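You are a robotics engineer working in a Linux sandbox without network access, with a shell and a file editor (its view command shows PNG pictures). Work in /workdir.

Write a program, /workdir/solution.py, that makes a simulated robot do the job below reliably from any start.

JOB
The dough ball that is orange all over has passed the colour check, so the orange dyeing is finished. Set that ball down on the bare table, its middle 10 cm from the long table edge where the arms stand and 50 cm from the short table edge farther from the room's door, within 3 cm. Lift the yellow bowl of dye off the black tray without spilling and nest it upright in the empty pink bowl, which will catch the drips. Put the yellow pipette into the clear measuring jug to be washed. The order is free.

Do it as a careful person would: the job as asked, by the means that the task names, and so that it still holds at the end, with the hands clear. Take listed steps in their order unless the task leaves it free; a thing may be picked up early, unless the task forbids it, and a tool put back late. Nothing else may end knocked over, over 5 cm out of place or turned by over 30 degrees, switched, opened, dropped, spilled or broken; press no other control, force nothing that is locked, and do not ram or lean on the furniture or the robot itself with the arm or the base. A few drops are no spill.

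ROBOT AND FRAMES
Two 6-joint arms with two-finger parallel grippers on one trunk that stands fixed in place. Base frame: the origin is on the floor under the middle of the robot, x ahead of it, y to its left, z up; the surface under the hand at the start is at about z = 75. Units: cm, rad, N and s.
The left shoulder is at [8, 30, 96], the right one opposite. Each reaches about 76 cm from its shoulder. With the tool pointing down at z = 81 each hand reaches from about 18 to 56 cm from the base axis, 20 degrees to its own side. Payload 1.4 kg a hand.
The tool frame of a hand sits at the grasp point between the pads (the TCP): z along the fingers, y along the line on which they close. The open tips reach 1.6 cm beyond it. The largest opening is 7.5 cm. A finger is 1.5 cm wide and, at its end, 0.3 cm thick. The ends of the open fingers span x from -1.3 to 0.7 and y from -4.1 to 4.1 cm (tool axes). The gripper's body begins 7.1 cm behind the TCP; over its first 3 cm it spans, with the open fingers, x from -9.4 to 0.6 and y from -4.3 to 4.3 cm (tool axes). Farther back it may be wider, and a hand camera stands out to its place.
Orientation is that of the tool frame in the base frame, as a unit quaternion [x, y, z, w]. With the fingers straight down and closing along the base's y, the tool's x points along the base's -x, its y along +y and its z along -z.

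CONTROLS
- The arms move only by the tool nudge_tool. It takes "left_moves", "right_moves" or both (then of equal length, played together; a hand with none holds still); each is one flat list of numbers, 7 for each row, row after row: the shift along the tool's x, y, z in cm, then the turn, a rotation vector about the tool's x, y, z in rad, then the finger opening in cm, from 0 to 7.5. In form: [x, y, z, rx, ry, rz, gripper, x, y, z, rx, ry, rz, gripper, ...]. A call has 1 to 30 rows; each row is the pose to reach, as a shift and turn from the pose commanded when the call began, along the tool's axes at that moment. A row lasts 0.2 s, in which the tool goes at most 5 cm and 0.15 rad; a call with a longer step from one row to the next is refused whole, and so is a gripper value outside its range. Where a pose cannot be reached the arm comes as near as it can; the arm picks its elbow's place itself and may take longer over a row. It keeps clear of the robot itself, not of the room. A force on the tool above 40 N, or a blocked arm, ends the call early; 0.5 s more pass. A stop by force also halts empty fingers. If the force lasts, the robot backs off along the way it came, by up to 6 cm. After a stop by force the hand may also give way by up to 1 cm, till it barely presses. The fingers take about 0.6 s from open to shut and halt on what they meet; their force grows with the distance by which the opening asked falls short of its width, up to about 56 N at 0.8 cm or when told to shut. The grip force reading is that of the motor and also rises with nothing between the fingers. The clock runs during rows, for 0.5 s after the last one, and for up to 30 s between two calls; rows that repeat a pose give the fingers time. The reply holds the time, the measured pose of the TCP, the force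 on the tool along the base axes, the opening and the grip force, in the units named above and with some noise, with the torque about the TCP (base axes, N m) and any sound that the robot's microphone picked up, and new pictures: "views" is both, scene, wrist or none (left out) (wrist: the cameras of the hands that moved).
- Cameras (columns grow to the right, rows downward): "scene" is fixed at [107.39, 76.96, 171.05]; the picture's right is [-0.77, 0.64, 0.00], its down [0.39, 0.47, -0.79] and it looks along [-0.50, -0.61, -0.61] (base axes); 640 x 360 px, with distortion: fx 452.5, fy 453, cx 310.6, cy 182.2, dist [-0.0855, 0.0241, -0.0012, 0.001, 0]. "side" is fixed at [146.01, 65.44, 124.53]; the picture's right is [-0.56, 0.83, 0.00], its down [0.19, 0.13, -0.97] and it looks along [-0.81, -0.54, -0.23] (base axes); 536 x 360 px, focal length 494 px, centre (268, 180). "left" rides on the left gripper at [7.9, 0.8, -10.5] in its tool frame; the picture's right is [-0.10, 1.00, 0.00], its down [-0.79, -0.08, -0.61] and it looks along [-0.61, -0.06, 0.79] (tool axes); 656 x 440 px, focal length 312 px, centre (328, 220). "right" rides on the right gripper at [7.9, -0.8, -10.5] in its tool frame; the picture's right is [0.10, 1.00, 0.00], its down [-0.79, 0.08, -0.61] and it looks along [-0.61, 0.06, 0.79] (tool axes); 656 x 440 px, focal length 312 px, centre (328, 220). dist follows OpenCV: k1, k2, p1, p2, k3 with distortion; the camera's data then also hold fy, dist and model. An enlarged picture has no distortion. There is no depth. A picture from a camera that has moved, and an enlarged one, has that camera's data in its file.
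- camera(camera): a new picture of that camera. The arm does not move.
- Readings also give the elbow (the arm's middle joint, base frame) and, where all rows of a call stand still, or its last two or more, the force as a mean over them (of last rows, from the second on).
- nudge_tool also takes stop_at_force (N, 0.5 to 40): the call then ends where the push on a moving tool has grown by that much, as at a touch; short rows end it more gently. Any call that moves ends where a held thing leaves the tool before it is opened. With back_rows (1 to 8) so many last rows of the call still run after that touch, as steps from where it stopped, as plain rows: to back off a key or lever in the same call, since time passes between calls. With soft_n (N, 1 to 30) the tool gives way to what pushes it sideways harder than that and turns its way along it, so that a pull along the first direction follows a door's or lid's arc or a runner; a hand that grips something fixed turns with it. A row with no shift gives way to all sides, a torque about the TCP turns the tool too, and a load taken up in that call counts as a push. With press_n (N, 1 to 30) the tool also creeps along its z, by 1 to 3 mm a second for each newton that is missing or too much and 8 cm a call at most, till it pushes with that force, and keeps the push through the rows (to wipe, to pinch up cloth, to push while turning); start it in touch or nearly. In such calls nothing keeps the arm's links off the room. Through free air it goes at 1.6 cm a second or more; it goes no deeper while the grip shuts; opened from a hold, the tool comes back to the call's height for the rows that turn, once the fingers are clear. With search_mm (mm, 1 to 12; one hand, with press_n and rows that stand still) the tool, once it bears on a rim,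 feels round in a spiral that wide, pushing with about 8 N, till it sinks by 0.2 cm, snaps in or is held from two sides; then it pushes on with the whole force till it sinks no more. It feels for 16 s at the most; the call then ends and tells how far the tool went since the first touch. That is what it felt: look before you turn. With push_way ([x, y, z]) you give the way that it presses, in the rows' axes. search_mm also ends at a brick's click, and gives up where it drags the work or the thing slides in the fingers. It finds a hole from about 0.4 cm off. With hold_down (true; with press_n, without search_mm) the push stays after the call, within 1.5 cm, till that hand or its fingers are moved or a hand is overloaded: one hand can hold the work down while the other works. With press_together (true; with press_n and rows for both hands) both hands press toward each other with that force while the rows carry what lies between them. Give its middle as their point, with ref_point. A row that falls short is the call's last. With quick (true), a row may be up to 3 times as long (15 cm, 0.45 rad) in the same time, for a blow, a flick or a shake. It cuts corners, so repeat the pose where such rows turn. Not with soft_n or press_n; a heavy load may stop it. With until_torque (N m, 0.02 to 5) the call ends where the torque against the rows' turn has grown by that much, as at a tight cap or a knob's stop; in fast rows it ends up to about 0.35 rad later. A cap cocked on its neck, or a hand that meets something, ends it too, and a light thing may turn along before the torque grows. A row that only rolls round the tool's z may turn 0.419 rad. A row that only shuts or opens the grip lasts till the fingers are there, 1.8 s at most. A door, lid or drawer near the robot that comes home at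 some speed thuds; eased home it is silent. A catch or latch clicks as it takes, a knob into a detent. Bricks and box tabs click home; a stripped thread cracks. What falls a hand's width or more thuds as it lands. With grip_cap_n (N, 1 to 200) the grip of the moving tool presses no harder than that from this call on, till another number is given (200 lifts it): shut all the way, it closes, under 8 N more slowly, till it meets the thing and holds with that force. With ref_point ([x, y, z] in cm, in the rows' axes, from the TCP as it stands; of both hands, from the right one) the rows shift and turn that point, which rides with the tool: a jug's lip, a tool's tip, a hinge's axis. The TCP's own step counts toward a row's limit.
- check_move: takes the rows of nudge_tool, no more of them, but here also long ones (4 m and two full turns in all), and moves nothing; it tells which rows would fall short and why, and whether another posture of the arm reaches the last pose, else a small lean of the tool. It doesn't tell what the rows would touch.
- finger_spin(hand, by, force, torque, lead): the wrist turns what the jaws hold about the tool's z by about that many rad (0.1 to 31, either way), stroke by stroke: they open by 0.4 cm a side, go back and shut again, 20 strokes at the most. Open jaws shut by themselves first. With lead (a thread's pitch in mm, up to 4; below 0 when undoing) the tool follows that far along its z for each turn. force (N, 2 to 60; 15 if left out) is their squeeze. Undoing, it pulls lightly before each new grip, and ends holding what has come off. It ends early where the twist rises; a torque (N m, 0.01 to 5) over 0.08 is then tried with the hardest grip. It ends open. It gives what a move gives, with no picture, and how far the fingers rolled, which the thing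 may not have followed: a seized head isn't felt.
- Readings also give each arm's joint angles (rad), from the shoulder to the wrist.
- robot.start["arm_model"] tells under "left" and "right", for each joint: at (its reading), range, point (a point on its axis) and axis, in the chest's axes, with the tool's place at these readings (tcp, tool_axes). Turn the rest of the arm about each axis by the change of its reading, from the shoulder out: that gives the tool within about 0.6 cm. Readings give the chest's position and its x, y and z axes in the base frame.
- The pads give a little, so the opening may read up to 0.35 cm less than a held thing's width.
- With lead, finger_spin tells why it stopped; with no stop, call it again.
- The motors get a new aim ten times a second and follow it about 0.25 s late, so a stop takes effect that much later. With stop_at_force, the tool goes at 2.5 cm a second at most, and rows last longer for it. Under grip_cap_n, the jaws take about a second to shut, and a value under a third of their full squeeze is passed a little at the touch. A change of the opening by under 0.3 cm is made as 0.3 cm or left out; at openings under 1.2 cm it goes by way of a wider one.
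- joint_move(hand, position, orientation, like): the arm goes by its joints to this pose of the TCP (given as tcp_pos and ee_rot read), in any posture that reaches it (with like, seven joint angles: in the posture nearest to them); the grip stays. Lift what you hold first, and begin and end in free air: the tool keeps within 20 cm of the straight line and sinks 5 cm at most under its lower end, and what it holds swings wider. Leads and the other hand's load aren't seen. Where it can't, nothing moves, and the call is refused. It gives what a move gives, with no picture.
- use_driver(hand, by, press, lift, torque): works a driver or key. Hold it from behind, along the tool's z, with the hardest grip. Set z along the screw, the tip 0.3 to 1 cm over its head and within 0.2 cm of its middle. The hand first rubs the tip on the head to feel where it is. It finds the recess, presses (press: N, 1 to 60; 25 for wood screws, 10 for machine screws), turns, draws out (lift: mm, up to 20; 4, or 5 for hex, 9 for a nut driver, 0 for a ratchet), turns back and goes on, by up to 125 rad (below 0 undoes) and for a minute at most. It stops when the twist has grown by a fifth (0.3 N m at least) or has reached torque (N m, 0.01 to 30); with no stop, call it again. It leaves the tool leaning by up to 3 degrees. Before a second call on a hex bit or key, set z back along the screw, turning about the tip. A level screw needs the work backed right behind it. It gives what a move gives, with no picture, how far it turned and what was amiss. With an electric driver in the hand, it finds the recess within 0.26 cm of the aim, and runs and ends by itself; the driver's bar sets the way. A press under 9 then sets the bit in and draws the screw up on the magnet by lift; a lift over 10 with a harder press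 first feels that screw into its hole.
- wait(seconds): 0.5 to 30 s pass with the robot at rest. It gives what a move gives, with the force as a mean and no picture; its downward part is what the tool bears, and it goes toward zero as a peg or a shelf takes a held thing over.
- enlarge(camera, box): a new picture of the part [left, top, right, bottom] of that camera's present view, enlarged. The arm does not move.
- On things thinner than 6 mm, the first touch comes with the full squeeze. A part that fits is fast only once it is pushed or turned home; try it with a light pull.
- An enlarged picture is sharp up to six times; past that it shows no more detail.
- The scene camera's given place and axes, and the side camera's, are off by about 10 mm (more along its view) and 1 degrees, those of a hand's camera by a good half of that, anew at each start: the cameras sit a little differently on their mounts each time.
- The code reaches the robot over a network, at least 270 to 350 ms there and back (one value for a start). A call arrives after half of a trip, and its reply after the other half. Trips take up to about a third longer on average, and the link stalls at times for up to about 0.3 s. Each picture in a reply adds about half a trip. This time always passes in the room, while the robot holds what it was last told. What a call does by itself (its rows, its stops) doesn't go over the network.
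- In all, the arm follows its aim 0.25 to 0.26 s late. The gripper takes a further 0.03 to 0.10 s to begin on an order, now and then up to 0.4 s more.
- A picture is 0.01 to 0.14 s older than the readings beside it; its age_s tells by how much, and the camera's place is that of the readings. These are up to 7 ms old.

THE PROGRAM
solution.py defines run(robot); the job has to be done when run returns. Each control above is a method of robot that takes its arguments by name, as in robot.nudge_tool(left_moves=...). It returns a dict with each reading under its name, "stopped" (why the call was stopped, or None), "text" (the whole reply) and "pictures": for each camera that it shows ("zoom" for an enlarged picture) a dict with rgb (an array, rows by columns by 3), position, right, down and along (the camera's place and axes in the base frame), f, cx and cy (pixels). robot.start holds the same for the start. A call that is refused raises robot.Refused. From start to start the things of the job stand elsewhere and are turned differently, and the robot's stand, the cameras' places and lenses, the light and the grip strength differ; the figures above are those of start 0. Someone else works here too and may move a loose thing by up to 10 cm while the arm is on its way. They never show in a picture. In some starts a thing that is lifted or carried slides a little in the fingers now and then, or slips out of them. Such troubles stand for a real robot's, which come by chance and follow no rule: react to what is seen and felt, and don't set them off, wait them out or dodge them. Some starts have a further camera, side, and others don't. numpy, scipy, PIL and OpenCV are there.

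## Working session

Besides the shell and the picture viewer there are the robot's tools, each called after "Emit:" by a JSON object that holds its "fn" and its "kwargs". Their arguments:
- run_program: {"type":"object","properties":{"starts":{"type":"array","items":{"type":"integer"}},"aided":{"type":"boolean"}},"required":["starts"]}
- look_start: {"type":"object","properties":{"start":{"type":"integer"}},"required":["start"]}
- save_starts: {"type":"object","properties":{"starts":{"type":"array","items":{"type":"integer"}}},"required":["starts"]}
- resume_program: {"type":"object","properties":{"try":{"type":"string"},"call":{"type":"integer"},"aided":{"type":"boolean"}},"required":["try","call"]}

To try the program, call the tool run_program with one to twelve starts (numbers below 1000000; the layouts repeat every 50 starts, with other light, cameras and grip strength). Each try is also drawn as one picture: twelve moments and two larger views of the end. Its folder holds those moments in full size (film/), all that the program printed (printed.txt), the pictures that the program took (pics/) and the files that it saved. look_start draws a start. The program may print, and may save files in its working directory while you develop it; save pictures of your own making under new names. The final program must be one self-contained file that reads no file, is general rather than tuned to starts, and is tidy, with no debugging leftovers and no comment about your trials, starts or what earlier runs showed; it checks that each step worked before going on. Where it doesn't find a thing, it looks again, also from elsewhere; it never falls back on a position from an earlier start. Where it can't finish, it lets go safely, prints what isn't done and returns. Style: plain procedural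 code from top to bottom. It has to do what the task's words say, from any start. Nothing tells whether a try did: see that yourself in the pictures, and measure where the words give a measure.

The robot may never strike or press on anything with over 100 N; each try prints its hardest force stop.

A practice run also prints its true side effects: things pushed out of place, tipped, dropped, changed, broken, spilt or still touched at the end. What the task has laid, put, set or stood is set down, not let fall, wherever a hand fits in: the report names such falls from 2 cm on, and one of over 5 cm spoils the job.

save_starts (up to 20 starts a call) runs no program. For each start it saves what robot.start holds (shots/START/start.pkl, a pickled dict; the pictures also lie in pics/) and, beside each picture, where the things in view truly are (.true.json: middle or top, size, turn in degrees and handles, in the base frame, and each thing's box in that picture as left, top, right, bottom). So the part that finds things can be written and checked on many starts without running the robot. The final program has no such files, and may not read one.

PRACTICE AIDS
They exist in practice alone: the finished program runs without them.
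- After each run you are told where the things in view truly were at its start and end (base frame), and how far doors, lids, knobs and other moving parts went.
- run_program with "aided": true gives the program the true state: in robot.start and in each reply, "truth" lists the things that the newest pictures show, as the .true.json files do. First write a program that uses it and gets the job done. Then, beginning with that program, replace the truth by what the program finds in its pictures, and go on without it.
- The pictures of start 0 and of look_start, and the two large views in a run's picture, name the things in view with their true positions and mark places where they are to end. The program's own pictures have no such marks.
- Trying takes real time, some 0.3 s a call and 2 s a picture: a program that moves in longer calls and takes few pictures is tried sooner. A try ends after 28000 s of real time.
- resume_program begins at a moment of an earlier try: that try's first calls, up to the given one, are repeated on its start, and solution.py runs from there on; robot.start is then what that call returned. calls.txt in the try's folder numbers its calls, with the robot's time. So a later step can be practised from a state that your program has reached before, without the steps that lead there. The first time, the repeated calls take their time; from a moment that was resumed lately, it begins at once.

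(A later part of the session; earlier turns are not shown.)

Emit:
{"fn": "run_program", "kwargs": {"starts": [105,107,108,109,110,112,113,114], "aided": true}}

```text
start 105: the program ran to its end; ended at 646 s after 235 calls; force stops 0; side effects: spilled 19 ml or g; pink bowl was pushed out of place; something was spilt; picture: runs/042_start105/film.png
truly, at the start (base frame, cm): all-orange dough ball middle [63.0, 15.0, 77.7], turned 90.0 degrees; craft table middle [102.0, 15.0, 37.5], turned 90.0 degrees; plastic bowl middle [66.0, 4.0, 78.0], turned 90.0 degrees; plastic bowl middle [47.0, 22.0, 77.7], turned 90.0 degrees; yellow pipette middle [46.6, -12.1, 75.5], turned 69.0 degrees; measuring jug middle [65.5, -25.0, 82.2], turned 0.0 degrees; scrap of dried leaf middle [50.8, 13.2, 75.2], turned 90.0 degrees; yellow pipette bulb middle [48.1, -6.9, 75.7], slid to -0.0 (shut 0.0, open 0.6); dark dried chickpea middle [51.3, 4.8, 75.3], turned 90.0 degrees; dark dried chickpea middle [59.4, -9.1, 75.4], turned 90.0 degrees; dark dried chickpea middle [50.1, 2.9, 75.4], turned 90.0 degrees; lid middle [47.5, 62.0, 86.1], turned 98.0 degrees; dye bottle middle [47.5, 62.0, 80.8], turned 98.0 degrees; steel mixing bowl middle [57.0, -59.0, 80.2], turned 90.0 degrees; orange-dotted dough ball middle [70.5, 17.0, 77.4], turned 90.0 degrees; split dough ball middle [77.1, 23.1, 77.4], turned 90.0 degrees
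truly, at the end (base frame, cm): all-orange dough ball middle [50.2, -27.2, 77.4], turned 89.0 degrees; craft table middle [102.0, 15.0, 37.5], turned 90.0 degrees; plastic bowl middle [45.9, 16.4, 79.3], turned -8.0 degrees; plastic bowl middle [45.9, 16.4, 77.7], turned -148.0 degrees; yellow pipette middle [46.6, -12.1, 75.5], turned 69.0 degrees; measuring jug middle [65.5, -25.0, 82.2], turned 0.0 degrees; scrap of dried leaf middle [50.8, 13.2, 75.2], turned 90.0 degrees; steel mixing bowl middle [57.0, -59.0, 80.2], turned 90.0 degrees; orange-dotted dough ball middle [70.5, 17.0, 77.4], turned 90.0 degrees; lid middle [47.5, 62.0, 86.1], turned 98.0 degrees
truly, parts that move: yellow pipette bulb slides from 0 (shut) to 6 (open) mm: -0 at the start, -0 to -0 on the way, -0 at the end; red-stained pipette bulb slides from 0 (shut) to 6 (open) mm: -0 at the start, -0 to -0 on the way, -0 at the end; kitchen scale tare button slides from 0 (shut) to 2 (open) mm: -0 at the start, -0 to -0 on the way, -0 at the end
A move was cut short: stopped in row 10 (left hand): the held thing left the tool; the commanded pose is now the measured one
A move was cut short: the fingers are empty

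start 107: the program ran to its end; ended at 1824 s after 679 calls; force stops 0; side effects: pink bowl was pushed out of place; picture: runs/042_start107/film.png
truly, at the start (base frame, cm): all-orange dough ball middle [68.0, 20.0, 77.7], turned 90.0 degrees; craft table middle [107.0, 20.0, 37.5], turned 90.0 degrees; plastic bowl middle [71.0, 9.0, 78.0], turned 90.0 degrees; plastic bowl middle [51.1, 36.1, 77.7], turned 87.0 degrees; yellow pipette middle [53.3, -3.6, 75.5], turned -88.0 degrees; measuring jug middle [70.5, -20.0, 82.2], turned 0.0 degrees; dark dried chickpea middle [56.3, 9.8, 75.3], turned 90.0 degrees; dark dried chickpea middle [55.1, 7.9, 75.4], turned 90.0 degrees; steel mixing bowl middle [62.0, -54.0, 80.2], turned 90.0 degrees; dark dried chickpea middle [64.4, -4.1, 75.4], turned 90.0 degrees; orange-dotted dough ball middle [75.5, 22.0, 77.4], turned 90.0 degrees; lid middle [52.5, 67.0, 86.1], turned 98.0 degrees; dye bottle middle [52.5, 67.0, 80.8], turned 98.0 degrees; orange-flecked dough ball middle [77.5, 13.2, 77.4], turned 90.0 degrees; split dough ball middle [82.1, 28.1, 77.4], turned 90.0 degrees; kitchen scale middle [82.0, -34.5, 75.9], turned 94.0 degrees
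truly, at the end (base frame, cm): all-orange dough ball middle [55.2, -21.8, 77.4], turned 78.0 degrees; craft table middle [107.0, 20.0, 37.5], turned 90.0 degrees; plastic bowl middle [52.7, 29.4, 79.6], turned -173.0 degrees; plastic bowl middle [52.7, 29.4, 77.7], turned 116.0 degrees; yellow pipette middle [53.3, -3.6, 75.5], turned -88.0 degrees; measuring jug middle [70.5, -20.0, 82.2], turned 0.0 degrees; scrap of dried leaf middle [55.8, 18.2, 75.2], turned 90.0 degrees; dark dried chickpea middle [55.1, 7.9, 75.4], turned 90.0 degrees; steel mixing bowl middle [62.0, -54.0, 80.2], turned 90.0 degrees; lid middle [52.5, 67.0, 86.1], turned 98.0 degrees; orange-dotted dough ball middle [75.5, 22.0, 77.4], turned 90.0 degrees; dye bottle middle [52.5, 67.0, 80.8], turned 98.0 degrees; yellow pipette bulb middle [53.8, -9.0, 75.7], slid to -0.0 (shut 0.0, open 0.6)
truly, parts that move: yellow pipette bulb slides from 0 (shut) to 6 (open) mm: -0 at the start, -0 to -0 on the way, -0 at the end; red-stained pipette bulb slides from 0 (shut) to 6 (open) mm: -0 at the start, -0 to -0 on the way, -0 at the end; kitchen scale tare button slides from 0 (shut) to 2 (open) mm: -0 at the start, -0 to -0 on the way, -0 at the end

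start 108: the program ran to its end; ended at 1616 s after 598 calls; force stops 0; side effects: pink bowl tipped; spilled 166 ml or g; pink bowl was pushed out of place; something was spilt; picture: runs/042_start108/film.png
truly, at the start (base frame, cm): all-orange dough ball middle [63.0, 20.0, 77.7], turned 90.0 degrees; craft table middle [102.0, 20.0, 37.5], turned 90.0 degrees; plastic bowl middle [66.0, 9.0, 78.0], turned 90.0 degrees; plastic bowl middle [47.0, 27.0, 77.7], turned 90.0 degrees; yellow pipette middle [49.5, -4.5, 75.5], turned 61.0 degrees; measuring jug middle [65.5, -20.0, 82.2], turned 0.0 degrees; scrap of dried leaf middle [50.8, 18.2, 75.2], turned 90.0 degrees; dark dried chickpea middle [51.3, 9.8, 75.3], turned 90.0 degrees; dark dried chickpea middle [50.1, 7.9, 75.4], turned 90.0 degrees; steel mixing bowl middle [57.0, -54.0, 80.2], turned 90.0 degrees; orange-dotted dough ball middle [70.5, 22.0, 77.4], turned 90.0 degrees; yellow pipette bulb middle [51.7, 0.4, 75.7], slid to -0.0 (shut 0.0, open 0.6); dark dried chickpea middle [59.4, -4.1, 75.4], turned 90.0 degrees; orange-flecked dough ball middle [72.5, 13.2, 77.4], turned 90.0 degrees; split dough ball middle [77.1, 28.1, 77.4], turned 90.0 degrees; kitchen scale middle [77.0, -34.5, 75.9], turned 94.0 degrees
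truly, at the end (base frame, cm): all-orange dough ball middle [51.0, -22.0, 77.4], turned 106.0 degrees; craft table middle [102.0, 20.0, 37.5], turned 90.0 degrees; plastic bowl middle [20.1, 38.3, 2.7], turned 96.0 degrees; plastic bowl middle [233.5, 140.8, 4.8], turned 8.0 degrees; yellow pipette middle [49.5, -4.5, 75.5], turned 61.0 degrees; measuring jug middle [65.5, -20.0, 82.2], turned 0.0 degrees; dark dried chickpea middle [50.1, 7.9, 75.4], turned 90.0 degrees; dark dried chickpea middle [51.3, 9.8, 75.3], turned 90.0 degrees; yellow pipette bulb middle [51.7, 0.4, 75.7], slid to -0.0 (shut 0.0, open 0.6); scrap of dried leaf middle [50.9, 18.2, 75.2], turned 90.0 degrees; dark dried chickpea middle [59.4, -4.1, 75.4], turned 90.0 degrees; orange-flecked dough ball middle [72.5, 13.2, 77.4], turned 90.0 degrees; orange-dotted dough ball middle [70.5, 22.0, 77.4], turned 90.0 degrees; dented dough ball middle [73.0, 2.1, 77.6], turned 90.0 degrees
truly, parts that move: yellow pipette bulb slides from 0 (shut) to 6 (open) mm: -0 at the start, -0 to -0 on the way, -0 at the end; kitchen scale tare button slides from 0 (shut) to 2 (open) mm: -0 at the start, -0 to -0 on the way, -0 at the end; red-stained pipette bulb slides from 0 (shut) to 6 (open) mm: -0 at the start, -0 to -0 on the way, -0 at the end

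start 109: the program ran to its end; ended at 192 s after 94 calls; force stops 0; side effects: ball is still touched; jug is still touched; picture: runs/042_start109/film.png
truly, at the start (base frame, cm): all-orange dough ball middle [63.0, 20.0, 77.7], turned 90.0 degrees; craft table middle [102.0, 20.0, 37.5], turned 90.0 degrees; plastic bowl middle [66.0, 9.0, 78.0], turned 90.0 degrees; plastic bowl middle [45.3, 35.2, 77.7], turned -166.0 degrees; yellow pipette middle [46.7, -9.3, 75.5], turned -68.0 degrees; measuring jug middle [65.5, -20.0, 82.2], turned 0.0 degrees; scrap of dried leaf middle [50.8, 18.2, 75.2], turned 90.0 degrees; yellow pipette bulb middle [49.1, -14.2, 75.7], slid to -0.0 (shut 0.0, open 0.6); dark dried chickpea middle [51.3, 9.8, 75.3], turned 90.0 degrees; dark dried chickpea middle [50.1, 7.9, 75.4], turned 90.0 degrees; steel mixing bowl middle [57.0, -54.0, 80.2], turned 90.0 degrees; orange-dotted dough ball middle [70.5, 22.0, 77.4], turned 90.0 degrees; dark dried chickpea middle [59.4, -4.1, 75.4], turned 90.0 degrees; lid middle [47.5, 67.0, 86.1], turned 98.0 degrees; orange-flecked dough ball middle [72.5, 13.2, 77.4], turned 90.0 degrees; dye bottle middle [47.5, 67.0, 80.8], turned 98.0 degrees
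truly, at the end (base frame, cm): all-orange dough ball middle [51.8, -21.8, 79.7], turned 59.0 degrees; craft table middle [102.0, 20.0, 37.5], turned 90.0 degrees; plastic bowl middle [66.0, 9.0, 78.0], turned 90.0 degrees; plastic bowl middle [45.3, 35.2, 77.7], turned -166.0 degrees; yellow pipette middle [46.7, -9.3, 75.5], turned -68.0 degrees; measuring jug middle [66.1, -19.8, 82.3], turned -1.0 degrees; yellow pipette bulb middle [49.1, -14.2, 75.7], slid to -0.0 (shut 0.0, open 0.6); dark dried chickpea middle [59.4, -4.1, 75.4], turned 90.0 degrees; kitchen scale middle [77.0, -34.5, 75.9], turned 94.0 degrees; flat-sided dough ball middle [74.6, -3.5, 77.3], turned 90.0 degrees; dark dried chickpea middle [50.1, 7.9, 75.4], turned 90.0 degrees; dark dried chickpea middle [51.3, 9.8, 75.3], turned 90.0 degrees; dented dough ball middle [73.0, 2.1, 77.6], turned 90.0 degrees; steel mixing bowl middle [57.0, -54.0, 80.2], turned 90.0 degrees; kitchen scale tare button middle [85.2, -28.4, 76.9], slid to -0.0 (shut 0.0, open 0.2); plain dough ball middle [80.5, -3.2, 77.5], turned 90.0 degrees
truly, parts that move: yellow pipette bulb slides from 0 (shut) to 6 (open) mm: -0 at the start, -0 to -0 on the way, -0 at the end; red-stained pipette bulb slides from 0 (shut) to 6 (open) mm: -0 at the start, -0 to -0 on the way, -0 at the end; kitchen scale tare button slides from 0 (shut) to 2 (open) mm: -0 at the start, -0 to -0 on the way, -0 at the end
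: row 1 steps farther than a row can; nothing moved
A move was cut short: row 1 steps farther than a row can; nothing moved
A move was cut short: row 1 steps farther than a row can; nothing moved
A move was cut short: row 1 steps farther than a row can; nothing moved
A move was cut short: row 1 steps farther than a row can; nothing moved
A move was cut short: row 1 steps farther than a row can; nothing moved
A move was cut short: row 1 steps farther than a row can; nothing moved
A move was cut short: row 1 steps farther than a row can; nothing moved
A move was cut short: row 1 steps farther than a row can; nothing moved
A move was cut short: row 1 steps farther than a row can; nothing moved
A move was cut short: row 1 steps farther than a row can; nothing moved
A move was cut short: row 1 steps farther than a row can; nothing moved
A move was cut short: row 1 steps farther than a row can; nothing moved
A move was cut short: row 1 steps farther than a row can; nothing moved
A move was cut short: row 1 steps farther than a row can; nothing moved
A move was cut short: row 1 steps farther than a row can; nothing moved
A move was cut short: row 1 steps farther than a row can; nothing moved
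A move was cut short: row 1 steps farther than a row can; nothing moved
A move was cut short: row 1 steps farther than a row can; nothing moved
A move was cut short: row 1 steps farther than a row can; nothing moved
A move was cut short: row 1 steps farther than a row can; nothing moved
A move was cut short: row 1 steps farther than a row can; nothing moved
A move was cut short: row 1 steps farther than a row can; nothing moved
A move was cut short: row 1 steps farther than a row can; nothing moved
A move was cut short: row 1 steps farther than a row can; nothing moved
A move was cut short: row 1 steps farther than a row can; nothing moved
A move was cut short: row 1 steps farther than a row can; nothing moved
A move was cut short: row 1 steps farther than a row can; nothing moved
A move was cut short: row 1 steps farther than a row can; nothing moved
A move was cut short: row 1 steps farther than a row can; nothing moved
A move was cut short: row 1 steps farther than a row can; nothing moved
A move was cut short: row 1 steps farther than a row can; nothing moved
A move was cut short: row 1 steps farther than a row can; nothing moved
A move was cut short: row 1 steps farther than a row can; nothing moved
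A move was cut short: row 1 steps farther than a row can; nothing moved

start 110: the program ran to its end; ended at 846 s after 322 calls; force stops 0; side effects: pink bowl was pushed out of place; picture: runs/042_start110/film.png
truly, at the start (base frame, cm): all-orange dough ball middle [63.0, 20.0, 77.7], turned 90.0 degrees; craft table middle [102.0, 20.0, 37.5], turned 90.0 degrees; plastic bowl middle [66.0, 9.0, 78.0], turned 90.0 degrees; plastic bowl middle [45.0, 30.3, 77.7], turned -97.0 degrees; yellow pipette middle [45.0, 3.8, 75.5], turned 104.0 degrees; measuring jug middle [65.5, -20.0, 82.2], turned 0.0 degrees; scrap of dried leaf middle [50.8, 18.2, 75.2], turned 90.0 degrees; yellow pipette bulb middle [43.4, 9.0, 75.7], slid to -0.0 (shut 0.0, open 0.6); dark dried chickpea middle [51.3, 9.8, 75.3], turned 90.0 degrees; dark dried chickpea middle [50.1, 7.9, 75.4], turned 90.0 degrees; steel mixing bowl middle [57.0, -54.0, 80.2], turned 90.0 degrees; orange-dotted dough ball middle [70.5, 22.0, 77.4], turned 90.0 degrees; dark dried chickpea middle [59.4, -4.1, 75.4], turned 90.0 degrees; lid middle [47.5, 67.0, 86.1], turned 98.0 degrees; orange-flecked dough ball middle [72.5, 13.2, 77.4], turned 90.0 degrees; dye bottle middle [47.5, 67.0, 80.8], turned 98.0 degrees
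truly, at the end (base frame, cm): all-orange dough ball middle [50.3, -22.3, 77.4], turned 74.0 degrees; craft table middle [102.0, 20.0, 37.5], turned 90.0 degrees; plastic bowl middle [44.0, 28.0, 79.3], turned -2.0 degrees; plastic bowl middle [44.0, 28.0, 77.7], turned -162.0 degrees; yellow pipette middle [45.0, 3.8, 75.5], turned 104.0 degrees; measuring jug middle [65.5, -20.0, 82.2], turned 0.0 degrees; scrap of dried leaf middle [50.8, 18.2, 75.2], turned 90.0 degrees; yellow pipette bulb middle [43.4, 9.0, 75.7], slid to -0.0 (shut 0.0, open 0.6); dark dried chickpea middle [50.1, 7.9, 75.4], turned 90.0 degrees; orange-dotted dough ball middle [70.5, 22.0, 77.4], turned 90.0 degrees; steel mixing bowl middle [57.0, -54.0, 80.2], turned 90.0 degrees; lid middle [47.5, 67.0, 86.1], turned 98.0 degrees; dye bottle middle [47.5, 67.0, 80.8], turned 98.0 degrees; orange-flecked dough ball middle [72.5, 13.2, 77.4], turned 90.0 degrees; split dough ball middle [77.1, 28.1, 77.4], turned 90.0 degrees; dark dried chickpea middle [59.4, -4.1, 75.4], turned 90.0 degrees
truly, parts that move: yellow pipette bulb slides from 0 (shut) to 6 (open) mm: -0 at the start, -0 to -0 on the way, -0 at the end; red-stained pipette bulb slides from 0 (shut) to 6 (open) mm: -0 at the start, -0 to -0 on the way, -0 at the end; kitchen scale tare button slides from 0 (shut) to 2 (open) mm: -0 at the start, -0 to -0 on the way, -0 at the end

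start 112: the program ran to its end; ended at 1775 s after 685 calls; force stops 0; side effects: pink bowl was pushed out of place; picture: runs/042_start112/film.png
truly, at the start (base frame, cm): all-orange dough ball middle [63.0, 25.0, 77.7], turned 90.0 degrees; craft table middle [102.0, 25.0, 37.5], turned 90.0 degrees; plastic bowl middle [66.0, 14.0, 78.0], turned 90.0 degrees; plastic bowl middle [45.4, 37.2, 77.7], turned 14.0 degrees; yellow pipette middle [46.8, 4.9, 75.5], turned 141.0 degrees; measuring jug middle [65.5, -15.0, 82.2], turned 0.0 degrees; scrap of dried leaf middle [50.8, 23.2, 75.2], turned 90.0 degrees; dark dried chickpea middle [51.3, 14.8, 75.3], turned 90.0 degrees; dark dried chickpea middle [50.1, 12.9, 75.4], turned 90.0 degrees; yellow pipette bulb middle [42.3, 7.9, 75.7], slid to -0.0 (shut 0.0, open 0.6); steel mixing bowl middle [57.0, -49.0, 80.2], turned 90.0 degrees; orange-dotted dough ball middle [70.5, 27.0, 77.4], turned 90.0 degrees; orange-flecked dough ball middle [72.5, 18.2, 77.4], turned 90.0 degrees; dark dried chickpea middle [59.4, 0.9, 75.4], turned 90.0 degrees; kitchen scale middle [77.0, -29.5, 75.9], turned 94.0 degrees; split dough ball middle [77.1, 33.1, 77.4], turned 90.0 degrees
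truly, at the end (base frame, cm): all-orange dough ball middle [50.7, -16.6, 77.4], turned 60.0 degrees; craft table middle [102.0, 25.0, 37.5], turned 90.0 degrees; plastic bowl middle [46.6, 27.9, 79.3], turned 106.0 degrees; plastic bowl middle [46.6, 27.9, 77.7], turned -114.0 degrees; yellow pipette middle [46.8, 4.9, 75.5], turned 141.0 degrees; measuring jug middle [65.5, -15.0, 82.2], turned 0.0 degrees; scrap of dried leaf middle [50.8, 23.2, 75.2], turned 90.0 degrees; dark dried chickpea middle [50.1, 12.9, 75.4], turned 90.0 degrees; steel mixing bowl middle [57.0, -49.0, 80.2], turned 90.0 degrees; orange-dotted dough ball middle [70.5, 27.0, 77.4], turned 90.0 degrees
truly, parts that move: yellow pipette bulb slides from 0 (shut) to 6 (open) mm: -0 at the start, -0 to -0 on the way, -0 at the end; red-stained pipette bulb slides from 0 (shut) to 6 (open) mm: -0 at the start, -0 to -0 on the way, -0 at the end; kitchen scale tare button slides from 0 (shut) to 2 (open) mm: -0 at the start, -0 to -0 on the way, -0 at the end

start 113: the program ran to its end; ended at 828 s after 316 calls; force stops 0; side effects: pink bowl was pushed out of place; picture: runs/042_start113/film.png
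truly, at the start (base frame, cm): all-orange dough ball middle [63.0, 20.0, 77.7], turned 90.0 degrees; craft table middle [102.0, 20.0, 37.5], turned 90.0 degrees; plastic bowl middle [66.0, 9.0, 78.0], turned 90.0 degrees; plastic bowl middle [45.5, 27.2, 77.7], turned -106.0 degrees; yellow pipette middle [44.0, 9.9, 75.5], turned -46.0 degrees; measuring jug middle [65.5, -20.0, 82.2], turned 0.0 degrees; scrap of dried leaf middle [50.8, 18.2, 75.2], turned 90.0 degrees; dark dried chickpea middle [51.3, 9.8, 75.3], turned 90.0 degrees; dark dried chickpea middle [50.1, 7.9, 75.4], turned 90.0 degrees; yellow pipette bulb middle [48.0, 6.3, 75.7], slid to -0.0 (shut 0.0, open 0.6); steel mixing bowl middle [57.0, -54.0, 80.2], turned 90.0 degrees; orange-dotted dough ball middle [70.5, 22.0, 77.4], turned 90.0 degrees; dark dried chickpea middle [59.4, -4.1, 75.4], turned 90.0 degrees; lid middle [47.5, 67.0, 86.1], turned 98.0 degrees; orange-flecked dough ball middle [72.5, 13.2, 77.4], turned 90.0 degrees; split dough ball middle [77.1, 28.1, 77.4], turned 90.0 degrees
truly, at the end (base frame, cm): all-orange dough ball middle [50.7, -21.7, 77.4], turned 30.0 degrees; craft table middle [102.0, 20.0, 37.5], turned 90.0 degrees; plastic bowl middle [64.9, 9.3, 78.0], turned -29.0 degrees; plastic bowl middle [46.6, 22.9, 77.7], turned -37.0 degrees; yellow pipette middle [44.0, 9.9, 75.5], turned -46.0 degrees; measuring jug middle [65.5, -20.0, 82.2], turned 0.0 degrees; orange-flecked dough ball middle [72.8, 13.4, 77.4], turned 89.0 degrees; orange-dotted dough ball middle [70.5, 22.0, 77.4], turned 90.0 degrees; scrap of dried leaf middle [50.8, 18.2, 75.2], turned 90.0 degrees; blue-patched dough ball middle [77.2, 14.9, 77.5], turned 90.0 degrees;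 dented dough ball middle [73.0, 2.1, 77.6], turned 90.0 degrees; dark dried chickpea middle [59.4, -4.1, 75.4], turned 90.0 degrees; split dough ball middle [77.1, 28.1, 77.4], turned 90.0 degrees; flat-sided dough ball middle [74.6, -3.5, 77.3], turned 90.0 degrees; plain dough ball middle [80.5, -3.2, 77.5], turned 90.0 degrees; blue-striped dough ball middle [87.6, 10.9, 77.5], turned 90.0 degrees
truly, parts that move: yellow pipette bulb slides from 0 (shut) to 6 (open) mm: -0 at the start, -0 to -0 on the way, -0 at the end; red-stained pipette bulb slides from 0 (shut) to 6 (open) mm: -0 at the start, -0 to -0 on the way, -0 at the end; kitchen scale tare button slides from 0 (shut) to 2 (open) mm: -0 at the start, -0 to -0 on the way, -0 at the end
A move was cut short: row 1 steps farther than a row can; nothing moved

start 114: the program ran to its end; ended at 319 s after 114 calls; force stops 0; side effects: yellow bowl tipped; pink bowl tipped; spilled 166 ml or g; pink bowl was pushed out of place; something was spilt; picture: runs/042_start114/film.png
truly, at the start (base frame, cm): all-orange dough ball middle [58.0, 20.0, 77.7], turned 90.0 degrees; craft table middle [97.0, 20.0, 37.5], turned 90.0 degrees; plastic bowl middle [61.0, 9.0, 78.0], turned 90.0 degrees; plastic bowl middle [39.9, 38.9, 77.7], turned -88.0 degrees; yellow pipette middle [40.6, -7.0, 75.5], turned -121.0 degrees; measuring jug middle [60.5, -20.0, 82.2], turned 0.0 degrees; scrap of dried leaf middle [45.8, 18.2, 75.2], turned 90.0 degrees; yellow pipette bulb middle [38.2, -11.8, 75.7], slid to -0.0 (shut 0.0, open 0.6); dark dried chickpea middle [46.3, 9.8, 75.3], turned 90.0 degrees; dark dried chickpea middle [45.1, 7.9, 75.4], turned 90.0 degrees; steel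 mixing bowl middle [52.0, -54.0, 80.2], turned 90.0 degrees; orange-dotted dough ball middle [65.5, 22.0, 77.4], turned 90.0 degrees; dark dried chickpea middle [54.4, -4.1, 75.4], turned 90.0 degrees; split dough ball middle [72.1, 28.1, 77.4], turned 90.0 degrees; orange-flecked dough ball middle [67.5, 13.2, 77.4], turned 90.0 degrees; kitchen scale middle [72.0, -34.5, 75.9], turned 94.0 degrees
truly, at the end (base frame, cm): all-orange dough ball middle [45.5, -22.2, 77.4], turned 62.0 degrees; craft table middle [97.0, 20.0, 37.5], turned 90.0 degrees; plastic bowl middle [49.1, 29.7, 79.9], turned 87.0 degrees; plastic bowl middle [40.6, 48.9, 79.8], turned -54.0 degrees; measuring jug middle [60.5, -20.0, 82.2], turned 0.0 degrees; dark dried chickpea middle [45.1, 7.9, 75.4], turned 90.0 degrees; dark dried chickpea middle [46.3, 9.8, 75.3], turned 90.0 degrees; scrap of dried leaf middle [45.8, 18.2, 75.2], turned 90.0 degrees; lid middle [42.5, 67.0, 86.1], turned 98.0 degrees; dye bottle middle [42.5, 67.0, 80.8], turned 98.0 degrees; lid middle [43.7, 73.8, 86.1], turned 80.0 degrees; dye bottle middle [43.7, 73.8, 80.8], turned 80.0 degrees; orange-dotted dough ball middle [65.5, 22.0, 77.4], turned 90.0 degrees
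truly, parts that move: yellow pipette bulb slides from 0 (shut) to 6 (open) mm: -0 at the start, -0 to -0 on the way, -0 at the end; kitchen scale tare button slides from 0 (shut) to 2 (open) mm: -0 at the start, -0 to -0 on the way, -0 at the end; red-stained pipette bulb slides from 0 (shut) to 6 (open) mm: -0 at the start, -0 to -0 on the way, -0 at the end
A move was cut short: the fingers are empty
```

```bash
cd /workdir; cat > tools/show.sh <<'E'
#!/bin/sh
awk -v a=$2 -v b=$3 '/^[0-9]/{n=$1} n>=a && n<=b' /workdir/runs/$1/log.txt | sed -E 's/_run>//; s/handle_bowl>//; s/straighten_bowl/ST/; s/set_fingers/sf/; s/release_bowl/rel/; s/<lambda>>//; s/<genexpr>>//' | grep -v -E "PLAN_STR.*None${4:-|sf 1 }" | cut -c1-${W:-160}
E
chmod +x tools/show.sh; W=260 tools/show.sh 042_start109 28 46; echo; tools/show.sh 042_start114 70 100
```

```text
28 None camera left handle_ball>close_in>see
   SEEN ball middle=[63.41 20.05 77.69] cover=0.78 fill=0.82 score=0.64
29 88.8 l handle_ball>close_in>travel 9 [61.9 20.9 80.8] D44.4 t36 r5 F [-6  0  2] gap 7.5 0.0  
30 None camera left handle_ball>close_in>see
   SEEN ball middle=[63.   19.92 77.64] cover=0.72 fill=0.62 score=0.45
31 93.0 l handle_ball>settle>settle>move 12 [62.8 20.2 76.8] D44.8 t37 r5 F [-6  2  3] gap 7.5 0.0  
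         settled [0.07 0.02 0.17] 0.8 at [62.65 20.02 77.84]
32 96.8 l handle_ball>grip>shut_on>sf 8 [63.1 20.1 76.8] D45.0 t37 r4 F [-5  1  0] gap 5.22 5.8  
33 99.5 l handle_ball>rise>move 9 [62.5 20.1 78.8] D45.2 t36 r4 F [ 0  1 -4] gap 5.22 5.3  
      TRUE all-orange dough ball [62.4 19.9 79.6] 91.0 1
         miss [-0.6  0.  -1. ] 1.5 sag [ 0.4 -0.1  0.5]
34 106.5 l handle_ball>set_down>travel 30 [48.9  2.9 84. ] D40.6 t37 r-16 F [ 3 -3 -2] gap 5.22 6.5  
      TRUE all-orange dough ball [48.6  2.  84.5] 90.0 1
35 110.0 l handle_ball>set_down>travel 13 [47.3  1.4 79.8] D39.4 t37 r-18 F [1 0 1] gap 5.22 5.9  
      TRUE all-orange dough ball [46.9  0.5 80.3] 90.0 1
36 112.3 l handle_ball>set_down>settle>settle>move 7 [47.6  1.7 77.7] D39.4 t36 r-18 F [-1  0  0] gap 5.22 5.7  
      TRUE all-orange dough ball [47.1  0.7 78.3] 91.0 2
         miss [-0.   0.3 -0.2] 0.6 sag [ 0.6 -0.3  0.6]
37 114.2 l handle_ball>set_down>settle>settle 5 [47.6  1.4 77.8] D39.3 t37 r-19 F [ 1  1 -2] gap 5.22 5.9  
         settled [ 0.07  0.11 -0.18] 0.3 at [47.12  0.4  78.6 ]
38 116.9 l handle_ball>set_down>move 9 [47.7  1.2 76.8] D39.2 t37 r-18 F [-1  1  2] gap 5.22 6.2  
      TRUE all-orange dough ball [47.4  0.4 77.4] 90.0 
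         miss [ 0.2 -0.1  0.5] 0.6 sag [ 0.6 -0.3  0.6]
39 118.2 l handle_ball>set_down>relax 2 [47.7  1.2 76.8] D39.2 t37 r-18 F [0 1 0] gap 5.22 5.4  
40 120.3 l handle_ball>set_down>back_off>sf 5 [47.7  1.2 76.8] D39.2 t37 r-18 F [1 0 0] gap 7.5 0.0  
41 123.4 l handle_ball>set_down>back_off>move 11 [46.5  1.6 79.4] D38.6 t37 r-19 F [ 4 -2 -3] gap 7.5 0.0  
         miss [-0.2  0.2 -0.3] 0.5 sag [ 0.1 -0.1  0.2]
42 126.2 l handle_ball>set_down>back_off>rise>move 10 [46.6  1.5 84.4] D39.6 t37 r-19 F [ 0  0 -2] gap 7.5 0.1  
43 131.6 l ball_done>look_for>face>travel 22 [37.   9.2 96. ] D43.6 t8 r5 F [-1 -1 -3] gap 7.5 0.1  
44 None camera left ball_done>look_for>see
   SEEN ball middle=[47.34  0.36 77.5 ] cover=1.0 fill=0.88 score=0.88
   BALL_DONE False
   PLAN_BALL arm=right tcp=[47.03  0.13 77.68] score=1.61 place=[ 50.49 -22.01  77.37] turn=-30.0
45 138.4 l handle_ball>close_in>make_way>park>travel 20 [30.5 38.5 98.7] D37.5 t6 r3 F [ 0 -1  0] gap 7.5 0.1  
46 144.8 r handle_ball>close_in>travel 27 [46.  -1.2 86.1] D46.2 t18 r-2 F [-6 -4  0] gap 7.5 0.0  

70 206.3 l nest_bowl>let_bowl_in>move 30 [36.4 42.5 83. ] D30.9 t15 r-13 F [-3  0 -2] gap 0.46 55.1  
      TRUE yellow [40.  38.9 81. ] 90.0 12
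71 207.7 l nest_bowl>let_bowl_in>move 3 [36.4 42.5 83. ] D30.9 t15 r-13 F [-3 -1 -2] gap 0.46 54.8  
         miss [ 0.1 -0.1  0.5] 0.9 sag [ 0.7 -0.1  1. ]
72 210.8 l nest_bowl>let_bowl_in>move 11 [36.1 42.5 82.4] D30.5 t15 r-13 F [-1  0  2] gap 0.46 55.0  
      TRUE yellow [39.7 38.9 80.4] 90.0 13
         miss [ 0.3 -0.2  0.8] 1.7 sag [ 0.7 -0.1  1. ]
73 213.0 l nest_bowl>let_bowl_in>rel>sf 4 [36.2 42.5 82.4] D30.6 t15 r-13 F [-1  1  2] gap 0.53 4.8  
74 214.6 l nest_bowl>let_bowl_in>rel>sf 3 [36.3 42.6 82.4] D30.6 t15 r-13 F [-1  0  1] gap 0.76 7.8  
      TRUE yellow [40.1 38.3 79.4] 90.0 1
      TRUE pink [40.1 38.3 77.8] -90.0 
75 216.7 l nest_bowl>let_bowl_in>rel>back_off>sf 5 [36.2 42.5 82.3] D30.6 t15 r-13 F [0 0 2] gap 2.97 0.1  
76 219.7 l nest_bowl>let_bowl_in>rel>back_off>move 11 [35.8 42.3 85.2] D31.3 t15 r-13 F [ 0  1 -3] gap 2.97 0.1  
77 222.6 l nest_bowl>let_bowl_in>rel>back_off>rise>move 10 [35.8 42.3 90.2] D33.8 t15 r-13 F [ 0  0 -2] gap 2.97 0.0  
TRIAL let_bowl_in 77 shift 0.6 yaw -2 end 79.3 t0
78 225.4 l bowl_done>bowl_in_pink>face>travel 10 [29.  36.  95.8] D31.6 t13 r2 F [2 1 2] gap 7.46 0.2  
79 None camera left bowl_done>bowl_in_pink
   NOTE_NESTED None
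      lean [ 0.24 -0.17] centre [40.16 38.5  79.49] pink [40.16 38.5  75.  ]
   BOWL_DONE True
80 227.7 l bowl_done>bowl_in_pink>face>travel 4 [29.3 35.8 95.5] D31.6 t13 r1 F [-2 -1 -1] gap 7.46 0.0  
81 None camera left bowl_done>bowl_in_pink
   NOTE_NESTED None
      lean [0.48 0.05] centre [40.2  38.49 79.49] pink [40.21 38.5  75.  ]
   BOWL_DONE True
82 234.3 l unnest>travel 25 [34.2 38.3 85.9] D24.8 t19 r-66 F [1 1 2] gap 2.86 0.0  
83 237.7 l unnest>settle>settle>move 13 [34.3 38.1 82. ] D23.0 t19 r-67 F [0 1 2] gap 2.86 0.1  
         settled [-0.    0.03 -0.06] 0.2 at [34.44 38.17 82.16]
89 250.7 l unnest>grip>shut_on>sf 8 [34.1 38.  81.8] D22.9 t19 r-67 F [-2  0  1] gap 0.53 55.6  
90 253.8 l unnest>lift_bowl>move 11 [33.8 38.  85.5] D24.4 t19 r-67 F [ 1  1 -4] gap 0.53 54.4  
      TRUE yellow [39.7 38.3 83.2] 90.0 2
      TRUE pink [39.7 38.3 81.6] -90.0 2
         miss [-0.2 -0.   0.8] 0.3 sag [0.9 0.3 0.9]
TRIAL stuck
91 258.5 l unnest>move 19 [33.9 37.9 81.8] D22.8 t19 r-66 F [-1  0  2] gap 0.53 55.0  
      TRUE yellow [39.8 38.2 79.4] 90.0 2
      TRUE pink [39.9 38.2 77.8] -90.0 2
         miss [-0.1 -0.1  0.3] 0.5 sag [0.9 0.3 0.9]
92 259.7 l unnest>relax 2 [33.9 37.9 81.8] D22.8 t19 r-66 F [ 0  1 -1] gap 0.53 55.3  
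93 261.8 l unnest>back_off>sf 5 [33.9 37.9 81.8] D22.9 t19 r-66 F [-2  1  0] gap 3.01 0.0  
94 264.8 l unnest>back_off>move 11 [33.5 37.6 84.8] D23.8 t19 r-67 F [-1  0 -3] gap 3.01 0.2  
95 267.7 l unnest>back_off>rise>move 10 [33.5 37.4 89.8] D26.7 t19 r-67 F [ 0  0 -2] gap 3.01 0.1  
96 273.6 l bowl_done>bowl_in_pink>face>travel 25 [29.1 35.7 95.9] D31.7 t14 r2 F [ 1  0 -1] gap 7.46 0.1  
97 None camera left bowl_done>bowl_in_pink
   NOTE_NESTED None
      lean [ 0.79 -0.1 ] centre [40.09 38.34 79.54] pink [40.11 38.34 75.  ]
   BOWL_DONE True
98 280.9 l unnest>travel 29 [34.5 36.4 85.6] D24.4 t19 r-87 F [1 0 1] gap 3.01 0.1  
         miss [ 0.  -0.1 -0.4] 0.7 sag [0.  0.2 0.1]
99 284.2 l unnest>settle>settle>move 12 [34.4 36.6 82. ] D22.5 t19 r-87 F [ 0 -1  2] gap 3.01 0.0  
         settled [-0.13  0.03 -0.11] 0.6 at [34.47 36.57 82.12]
```

```bash
cd /workdir; python3 tools/inlog.py let_bowl_in 042 | sed 's/^042_//; s/|mv Y[0-9.]* t[0-9]* //; s/ Y82.[0-9] t[0-9]//; s/ |back$//' | cut -c1-150
```

```text
105 #86 Y80.6 t15 |f0.61/6 |f0.58/27 |open
105 #200 Y80.6 t14 P(0.3) |f0.55/6 |f0.57/6 |f0.66/0 Y80.3 t12 |f0.93/0 |open
107 #88 Y80.4 t13 |f0.59/6 |f0.61/16 Y80.4 t13 |open
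107 #201 Y79.9 t7 |f0.48/6 |f0.48/2 Y79.8 t5 P(0.4) |f0.8/0 Y79.3 t0 P(0.3) |open
107 #274 Y80.5 t12 |f0.5/8 |f0.57/0 Y80.1 t8 P(0.5 y+12) |open
107 #347 Y80.0 t7 |f0.44/7 |f0.46/6 |f0.55/2 Y79.3 t0 P(0.4 y+6) |f0.86/0 Y79.3 t0 P(0.3) |open
107 #404 Y80.4 t12 P(0.4) |f0.59/9 |f0.69/0 |open
107 #482 Y80.3 t12 P(0.3) |f0.46/7 |f0.46/6 |f0.48/48 Y79.5 t4 P(0.8 t4) |f0.78/0 Y79.3 t0 P(0.3) |open
107 #541 Y80.7 t16 |f0.63/6 |f0.71/0 Y80.4 t12 P(0.5 y+9) |open
107 #616 Y80.1 t8 P(0.3) |f0.5/9 |f0.53/6 |f0.61/0 Y79.3 t0 P(1.0 y+4) |f0.84/0 |open
107 #671 Y80.2 t8 |f0.44/9 |f0.5/1 |open Y79.6 t0 P(0.3)
108 #86 Y80.5 t14 P(0.3) |f0.51/8 |f0.58/0 |open
108 #162 Y80.5 t13 |f0.43/8 |f0.43/6 |f0.46/0 |f0.74/0 |open
108 #238 Y80.6 t14 |f0.51/8 |f0.64/0 |open
108 #314 Y80.5 t14 P(0.3) |f0.46/8 |f0.46/6 |f0.61/44 Y79.6 t5 P(0.8 t5) |f0.82/0 Y79.3 t0 P(0.4) |open
108 #372 Y80.5 t14 P(0.4) |f0.51/8 |f0.51/2 Y80.3 t12 P(0.6 y+5) |open Y79.3 t0
108 #443 Y80.7 t15 P(0.4) |f0.48/8 |f0.48/5 |f0.64/6 Y79.8 t5 P(1.0 t4) |f0.74/0 P(0.3) |open
108 #499 Y80.5 t14 P(0.3) |f0.51/8 |f0.62/1 |open
110 #85 Y80.6 t14 P(0.3) |f0.52/6 |f0.59/0 |open
110 #161 Y80.5 t14 P(0.5) |f0.48/6 |f0.55/0 |f0.89/0 |open
110 #241 Y80.7 t15 P(0.5) |f0.44/6 |f0.48/0 |open
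112 #71 Y80.6 t15 P(0.3) |f0.47/9 |f0.59/0 |open
112 #144 Y80.5 t14 |f0.51/6 |f0.51/1 |f0.86/0 |open
112 #221 |f0.47/6 |f0.55/0 Y79.5 t0 P(0.5) |open
112 #274 Y80.6 t15 |f0.47/8 |f0.47/6 |f0.55/0 |f0.86/0 |open
112 #354 Y80.6 t14 P(0.4) |f0.51/9 |f0.59/0 |open
112 #429 Y80.7 t15 |f0.43/9 |f0.43/6 |f0.47/0 |f0.74/0 |open
112 #507 Y80.6 t14 P(0.3 y+7) |f0.47/6 |f0.62/0 Y80.5 t11 P(0.3) |open
112 #581 Y80.5 t12 |f0.47/6 |f0.55/0 |f0.9/0 |open
112 #658 Y80.7 t15 P(0.3 y+4) |f0.51/6 |f0.66/0 |open
113 #71 Y80.6 t15 P(0.3) |f0.47/8 |f0.65/8 Y79.5 t4 P(1.0 t4) |open Y79.3 t0 P(1.0)
113 #126 Y80.4 t12 P(0.2) |f0.5/8 |f0.5/6 |f0.54/0 |f0.86/0 |open
113 #205 Y80.7 t15 |f0.47/8 |f0.54/0 |open
113 #282 Y80.6 t16 |f0.43/8 |f0.47/5 |f0.5/43 Y79.6 t6 P(1.0 t6) |f0.79/0 Y79.3 t0 P(1.9) |open
114 #70 Y80.4 t13 |f0.53/5 |f0.76/8 Y79.4 t1 P(0.6) |open
```

```bash
cd /workdir; W=330 tools/show.sh 042_start109 47 64; head -5 runs/042_start109/printed.txt; echo; W=330 tools/show.sh 042_start113 305 316 | tail -12; grep -c . runs/042_start109/calls.txt; sed -n 52,60p runs/042_start109/calls.txt | cut -c1-300
```

```text
47 None camera right handle_ball>close_in>see
   SEEN ball middle=[47.17  0.56 77.51] cover=1.0 fill=0.88 score=0.88
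48 148.8 r handle_ball>close_in>travel 9 [46.5 -0.7 81.1] D45.6 t18 r-1 F [-4 -5  0] gap 7.5 0.1  
49 None camera right handle_ball>close_in>see
   SEEN ball middle=[47.07  0.42 77.54] cover=0.89 fill=0.85 score=0.75
50 153.1 r handle_ball>settle>settle>move 11 [47.2 -0.  77.4] D45.8 t19 r-2 F [-4 -3  1] gap 7.5 0.0  
         settled [0.07 0.21 0.15] 0.6 at [46.84  0.4  77.87]
51 157.0 r handle_ball>grip>shut_on>sf 8 [47.4  0.2 77.4] D45.9 t19 r-2 F [ 1 -1  1] gap 5.17 4.0  
52 159.6 r handle_ball>rise>move 9 [47.2 -0.  79.8] D46.3 t18 r-2 F [ 0  0 -3] gap 5.17 3.9  
      TRUE all-orange dough ball [47.   0.2 79.8] 90.0 1
         miss [-0.3 -0.2 -0.6] 1.1 sag [0.3 0.  0.5]
53 166.5 r handle_ball>set_down>travel 30 [ 50.4 -22.4  81.7] D40.9 t18 r3 F [ 5  1 -2] gap 5.17 4.3  
      TRUE all-orange dough ball [ 50.3 -22.2  81.7] 59.0 1
54 168.4 r handle_ball>set_down>travel 5 [ 50.5 -22.4  80.4] D40.8 t18 r3 F [0 1 0] gap 5.17 4.0  
      TRUE all-orange dough ball [ 50.5 -22.2  80.5] 59.0 
55 170.7 r handle_ball>set_down>settle>settle>move 7 [ 51.3 -22.   79.6] D40.3 t21 r3 F [-2 -1  5] gap 5.17 3.6  
      TRUE all-orange dough ball [ 51.3 -22.   79.8] 59.0 2
      TRUE measuring jug [ 65.8 -19.9  82.2] 0.0 
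         miss [0.9 0.  1.2] 2.3 sag [-0.3  0.1 -0.4]
56 172.9 r handle_ball>set_down>settle>settle 6 [ 51.6 -21.9  79.5] D40.4 t21 r3 F [-5 -3  8] gap 5.15 3.8  
      TRUE all-orange dough ball [ 51.6 -21.8  79.7] 59.0 3
57 174.8 r handle_ball>set_down>settle>settle 5 [ 51.5 -21.9  79.5] D40.5 t21 r3 F [-6 -2 10] gap 5.15 4.1  
58 176.7 r handle_ball>set_down>settle>settle 5 [ 51.4 -21.9  79.4] D40.4 t21 r3 F [-6 -2 12] gap 5.15 3.6  
         settled [1.02 0.18 0.99] 2.5 at [ 51.29 -21.73  79.9 ]
   BOWL_DONE False
   BOWL_DONE False
   BOWL_DONE False
   BOWL_DONE False
   BOWL_DONE False
   BOWL_DONE False
   BOWL_DONE False
TRIAL fin
A move was cut short: row 2 steps farther than a row can; nothing moved
A move was cut short: row 1 steps farther than a row can; nothing moved
A move was cut short: row 1 steps farther than a row can; nothing moved
A move was cut short: row 1 steps farther than a row can; nothing moved
A move was cut short: row 1 steps farther than a row can; nothing moved

      TRUE yellow [65.8  9.2 78.3] -28.0 2
         miss [ 0.3 -0.2  0.8] 0.3 sag [ 1.3 -0.2 -0.3]
312 820.2 l unnest>set_down>relax 2 [60.7 12.7 82.4] D46.0 t22 r110 F [ 7 -3 -3] gap 0.29 54.1  
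      TRUE yellow [64.7  9.3 78.3] -29.0 1
313 822.3 l unnest>set_down>back_off>sf 5 [60.7 12.7 82.4] D46.0 t22 r110 F [ 5 -2 -3] gap 2.99 0.1  
      TRUE yellow [64.9  9.3 78. ] -29.0 
314 824.4 l free_hands>sf 4 [61.2 12.5 83.5] D46.0 t24 r110 F [ 5 -2  0] gap 5.0 0.0  
315 827.7 l free_hands>rise>move 12 [60.5 12.9 92.3] D46.2 t28 r110 F [ 1 -1 -2] gap 5.0 0.1  
         miss [-0.7  0.4  1.7] 3.8 sag [ 0.4 -0.3 -1. ]
   BOWL_DONE False
   BOWL_DONE False
TRIAL fin
58
52 159.6 s nudge_tool
53 166.5 s nudge_tool
54 168.4 s nudge_tool
55 170.7 s nudge_tool
56 172.9 s nudge_tool
57 174.8 s nudge_tool
58 176.7 s nudge_tool
```

```bash
cd /workdir; grep -E "SURVEY|SEEN (jug)|TRUE measuring|MOVED|PLAN_BALL" runs/042_start109/log.txt | cut -c1-200; echo; tools/show.sh 042_start108 499 540 '|sf 1 |miss|settled' | head -60
```

```text
      TRUE measuring jug [ 65.5 -20.   82.2] 0.0 
   SURVEY 25s [ 50.49 -22.01  75.  ] [ 0.   0.   0.7  3.1 -0.4 -4.7] [ 0.4 -0.3 -0.3  2.4 -0.3  1.2]
   SEEN jug middle=[ 64.2 -19.8  75. ] score=0.82
   PLAN_BALL arm=left tcp=[62.59 20.03 77.64] score=-0.16 place=[47.4   0.19 77.37] turn=0.0
   PLAN_BALL arm=right tcp=[47.03  0.13 77.68] score=1.61 place=[ 50.49 -22.01  77.37] turn=-30.0
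      TRUE measuring jug [ 65.8 -19.9  82.2] 0.0 

499 1337.1 l nest_bowl>let_bowl_in>move 30 [44.3 29.2 82.6] D31.0 t29 r-27 F [-4  0 -2] gap 0.46 54.8  
      TRUE yellow [46.3 25.  81.2] -107.0 14
500 1338.6 l nest_bowl>let_bowl_in>move 3 [44.3 29.2 82.6] D31.1 t29 r-27 F [-5  0 -2] gap 0.46 54.0  
501 1341.7 l nest_bowl>let_bowl_in>move 11 [44.1 29.4 82. ] D30.8 t29 r-27 F [-2 -1  2] gap 0.46 53.8  
      TRUE yellow [46.1 25.  80.5] -107.0 14
      TRUE pink [46.3 24.8 77.7] -7.0 
502 1343.4 l nest_bowl>let_bowl_in>rel>sf 4 [44.2 29.4 82. ] D30.8 t29 r-27 F [-1 -1  2] gap 0.51 7.8  
503 1345.4 l nest_bowl>let_bowl_in>rel>sf 3 [44.3 29.5 82. ] D30.8 t29 r-27 F [-2  0  1] gap 0.62 0.6  
504 1347.5 l nest_bowl>let_bowl_in>rel>back_off>sf 5 [44.3 29.5 82. ] D30.8 t29 r-27 F [-2  0  1] gap 3.02 0.1  
505 1350.6 l nest_bowl>let_bowl_in>rel>back_off>move 11 [43.6 29.1 84.9] D31.0 t29 r-27 F [ 1  1 -2] gap 3.02 0.0  
506 1353.5 l nest_bowl>let_bowl_in>rel>back_off>rise>move 10 [43.6 29.  89.8] D33.4 t29 r-27 F [ 1  1 -2] gap 3.02 0.0  
TRIAL let_bowl_in 506 shift 0.3 yaw 1 end 80.5 t14
507 1358.0 l bowl_done>bowl_in_pink>face>travel 18 [32.6 26.7 95.9] D34.7 t10 r-0 F [ 0  1 -1] gap 7.5 0.3  
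508 None camera left bowl_done>bowl_in_pink
   NOTE_NESTED None
      lean [  7.89 -12.31] centre [46.4  24.93 80.27] pink [46.54 24.7  75.  ]
   BOWL_DONE False
509 1360.3 l bowl_in_pink>face>travel 4 [31.8 27.3 95.8] D34.1 t10 r-0 F [ 3 -1  1] gap 7.5 0.1  
510 None camera left bowl_in_pink
   NOTE_NESTED None
      lean [  7.99 -12.19] centre [46.32 24.93 80.3 ] pink [46.46 24.71 75.  ]
   PLAN_STRAIGHTENING arm=left score=9.0
   PLAN_STRAIGHTENING arm=right score=6.15
511 1365.7 l ST>travel 18 [43.  28.8 89. ] D42.1 t0 r-38 F [-4 -1 -1] gap 3.01 0.0  
512 None camera left ST
   NOTE_NESTED None
      lean [  5.05 -11.98] centre [46.13 24.95 80.24] pink [46.22 24.73 75.  ]
513 1370.0 l ST>settle>settle>move 14 [42.8 28.6 84.6] D38.9 t3 r-37 F [ 3 -1  0] gap 3.01 0.0  
519 1379.6 l ST>shut_on>sf 8 [42.7 28.6 84.6] D39.0 t3 r-37 F [2 0 0] gap 0.43 5.2  
520 1386.5 l ST>move 30 [42.5 29.1 83.3] D37.4 t10 r-34 F [4 0 1] gap 0.42 5.0  
      TRUE yellow [46.2 25.1 79.9] -107.0 6
      TRUE pink [46.2 25.1 77.7] -7.0 
521 1392.0 l ST>move 23 [42.4 29.2 82.4] D36.6 t15 r-31 F [-1 -1  2] gap 0.34 4.3  
      TRUE yellow [46.1 24.9 79.3] -102.0 
522 1393.7 l ST>rel>sf 4 [42.4 29.2 82.4] D36.5 t15 r-31 F [-2  0  1] gap 0.34 4.6  
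523 1395.7 l ST>rel>sf 3 [42.4 29.1 82.3] D36.5 t15 r-31 F [-1  0  1] gap 0.48 0.1  
      TRUE pink [46.1 24.8 77.7] 1.0 
524 1397.8 l ST>rel>back_off>sf 5 [42.4 29.  82.3] D36.5 t15 r-31 F [-1 -1  1] gap 2.98 0.1  
      TRUE yellow [45.  23.9 82.5] 175.0 77
      TRUE pink [45.4 25.4 77.7] 2.0 
525 1400.9 l ST>rel>back_off>move 11 [42.3 29.4 85.3] D37.2 t15 r-31 F [ 1  0 -2] gap 2.98 0.0  
      TRUE yellow [45.  24.3 81.8] -174.0 44
526 1403.8 l ST>rel>back_off>rise>move 10 [42.2 29.5 90.2] D39.2 t15 r-31 F [ 0 -1 -1] gap 2.98 0.0  
TRIAL ST 526 shift 1.1 yaw 9 end 81.8 t44
527 1408.5 l bowl_done>bowl_in_pink>face>travel 19 [31.8 27.2 95.9] D34.1 t10 r-0 F [3 0 1] gap 7.46 0.1  
528 None camera left bowl_done>bowl_in_pink
529 1412.2 l bowl_done>bowl_in_pink>make_way>park>travel 11 [30.5 38.8 98.6] D36.8 t8 r-2 F [-4 -2 -3] gap 7.46 0.0  
530 1418.9 r bowl_done>bowl_in_pink>face>travel 29 [33.9  9.1 97.5] D50.3 t17 r0 F [-3 -6 -4] gap 7.49 0.1  
531 None camera right bowl_done>bowl_in_pink
   NOTE_NESTED None
      lean [ 0.8  23.26] centre [45.65 25.32 80.92] pink [45.66 25.74 75.  ]
   BOWL_DONE False
532 1426.3 r bowl_in_pink>make_way>park>travel 29 [ 30.4 -39.   98.7] D36.1 t11 r-1 F [-3  2 -2] gap 7.49 0.0  
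533 1429.4 l bowl_in_pink>face>travel 11 [31.7 26.2 95.8] D34.0 t11 r-0 F [1 1 1] gap 7.46 0.0  
534 None camera left bowl_in_pink
535 1433.1 l bowl_in_pink>make_way>park>travel 11 [30.4 39.  98.8] D37.0 t8 r-1 F [-2 -1  0] gap 7.46 0.2  
536 1439.8 r bowl_in_pink>face>travel 29 [34.1  8.8 97.3] D50.4 t16 r0 F [-1 -2  0] gap 7.49 0.1  
537 None camera right bowl_in_pink
   NOTE_NESTED None
      lean [ 1.31 23.12] centre [45.72 25.38 80.83] pink [45.75 25.81 75.  ]
```

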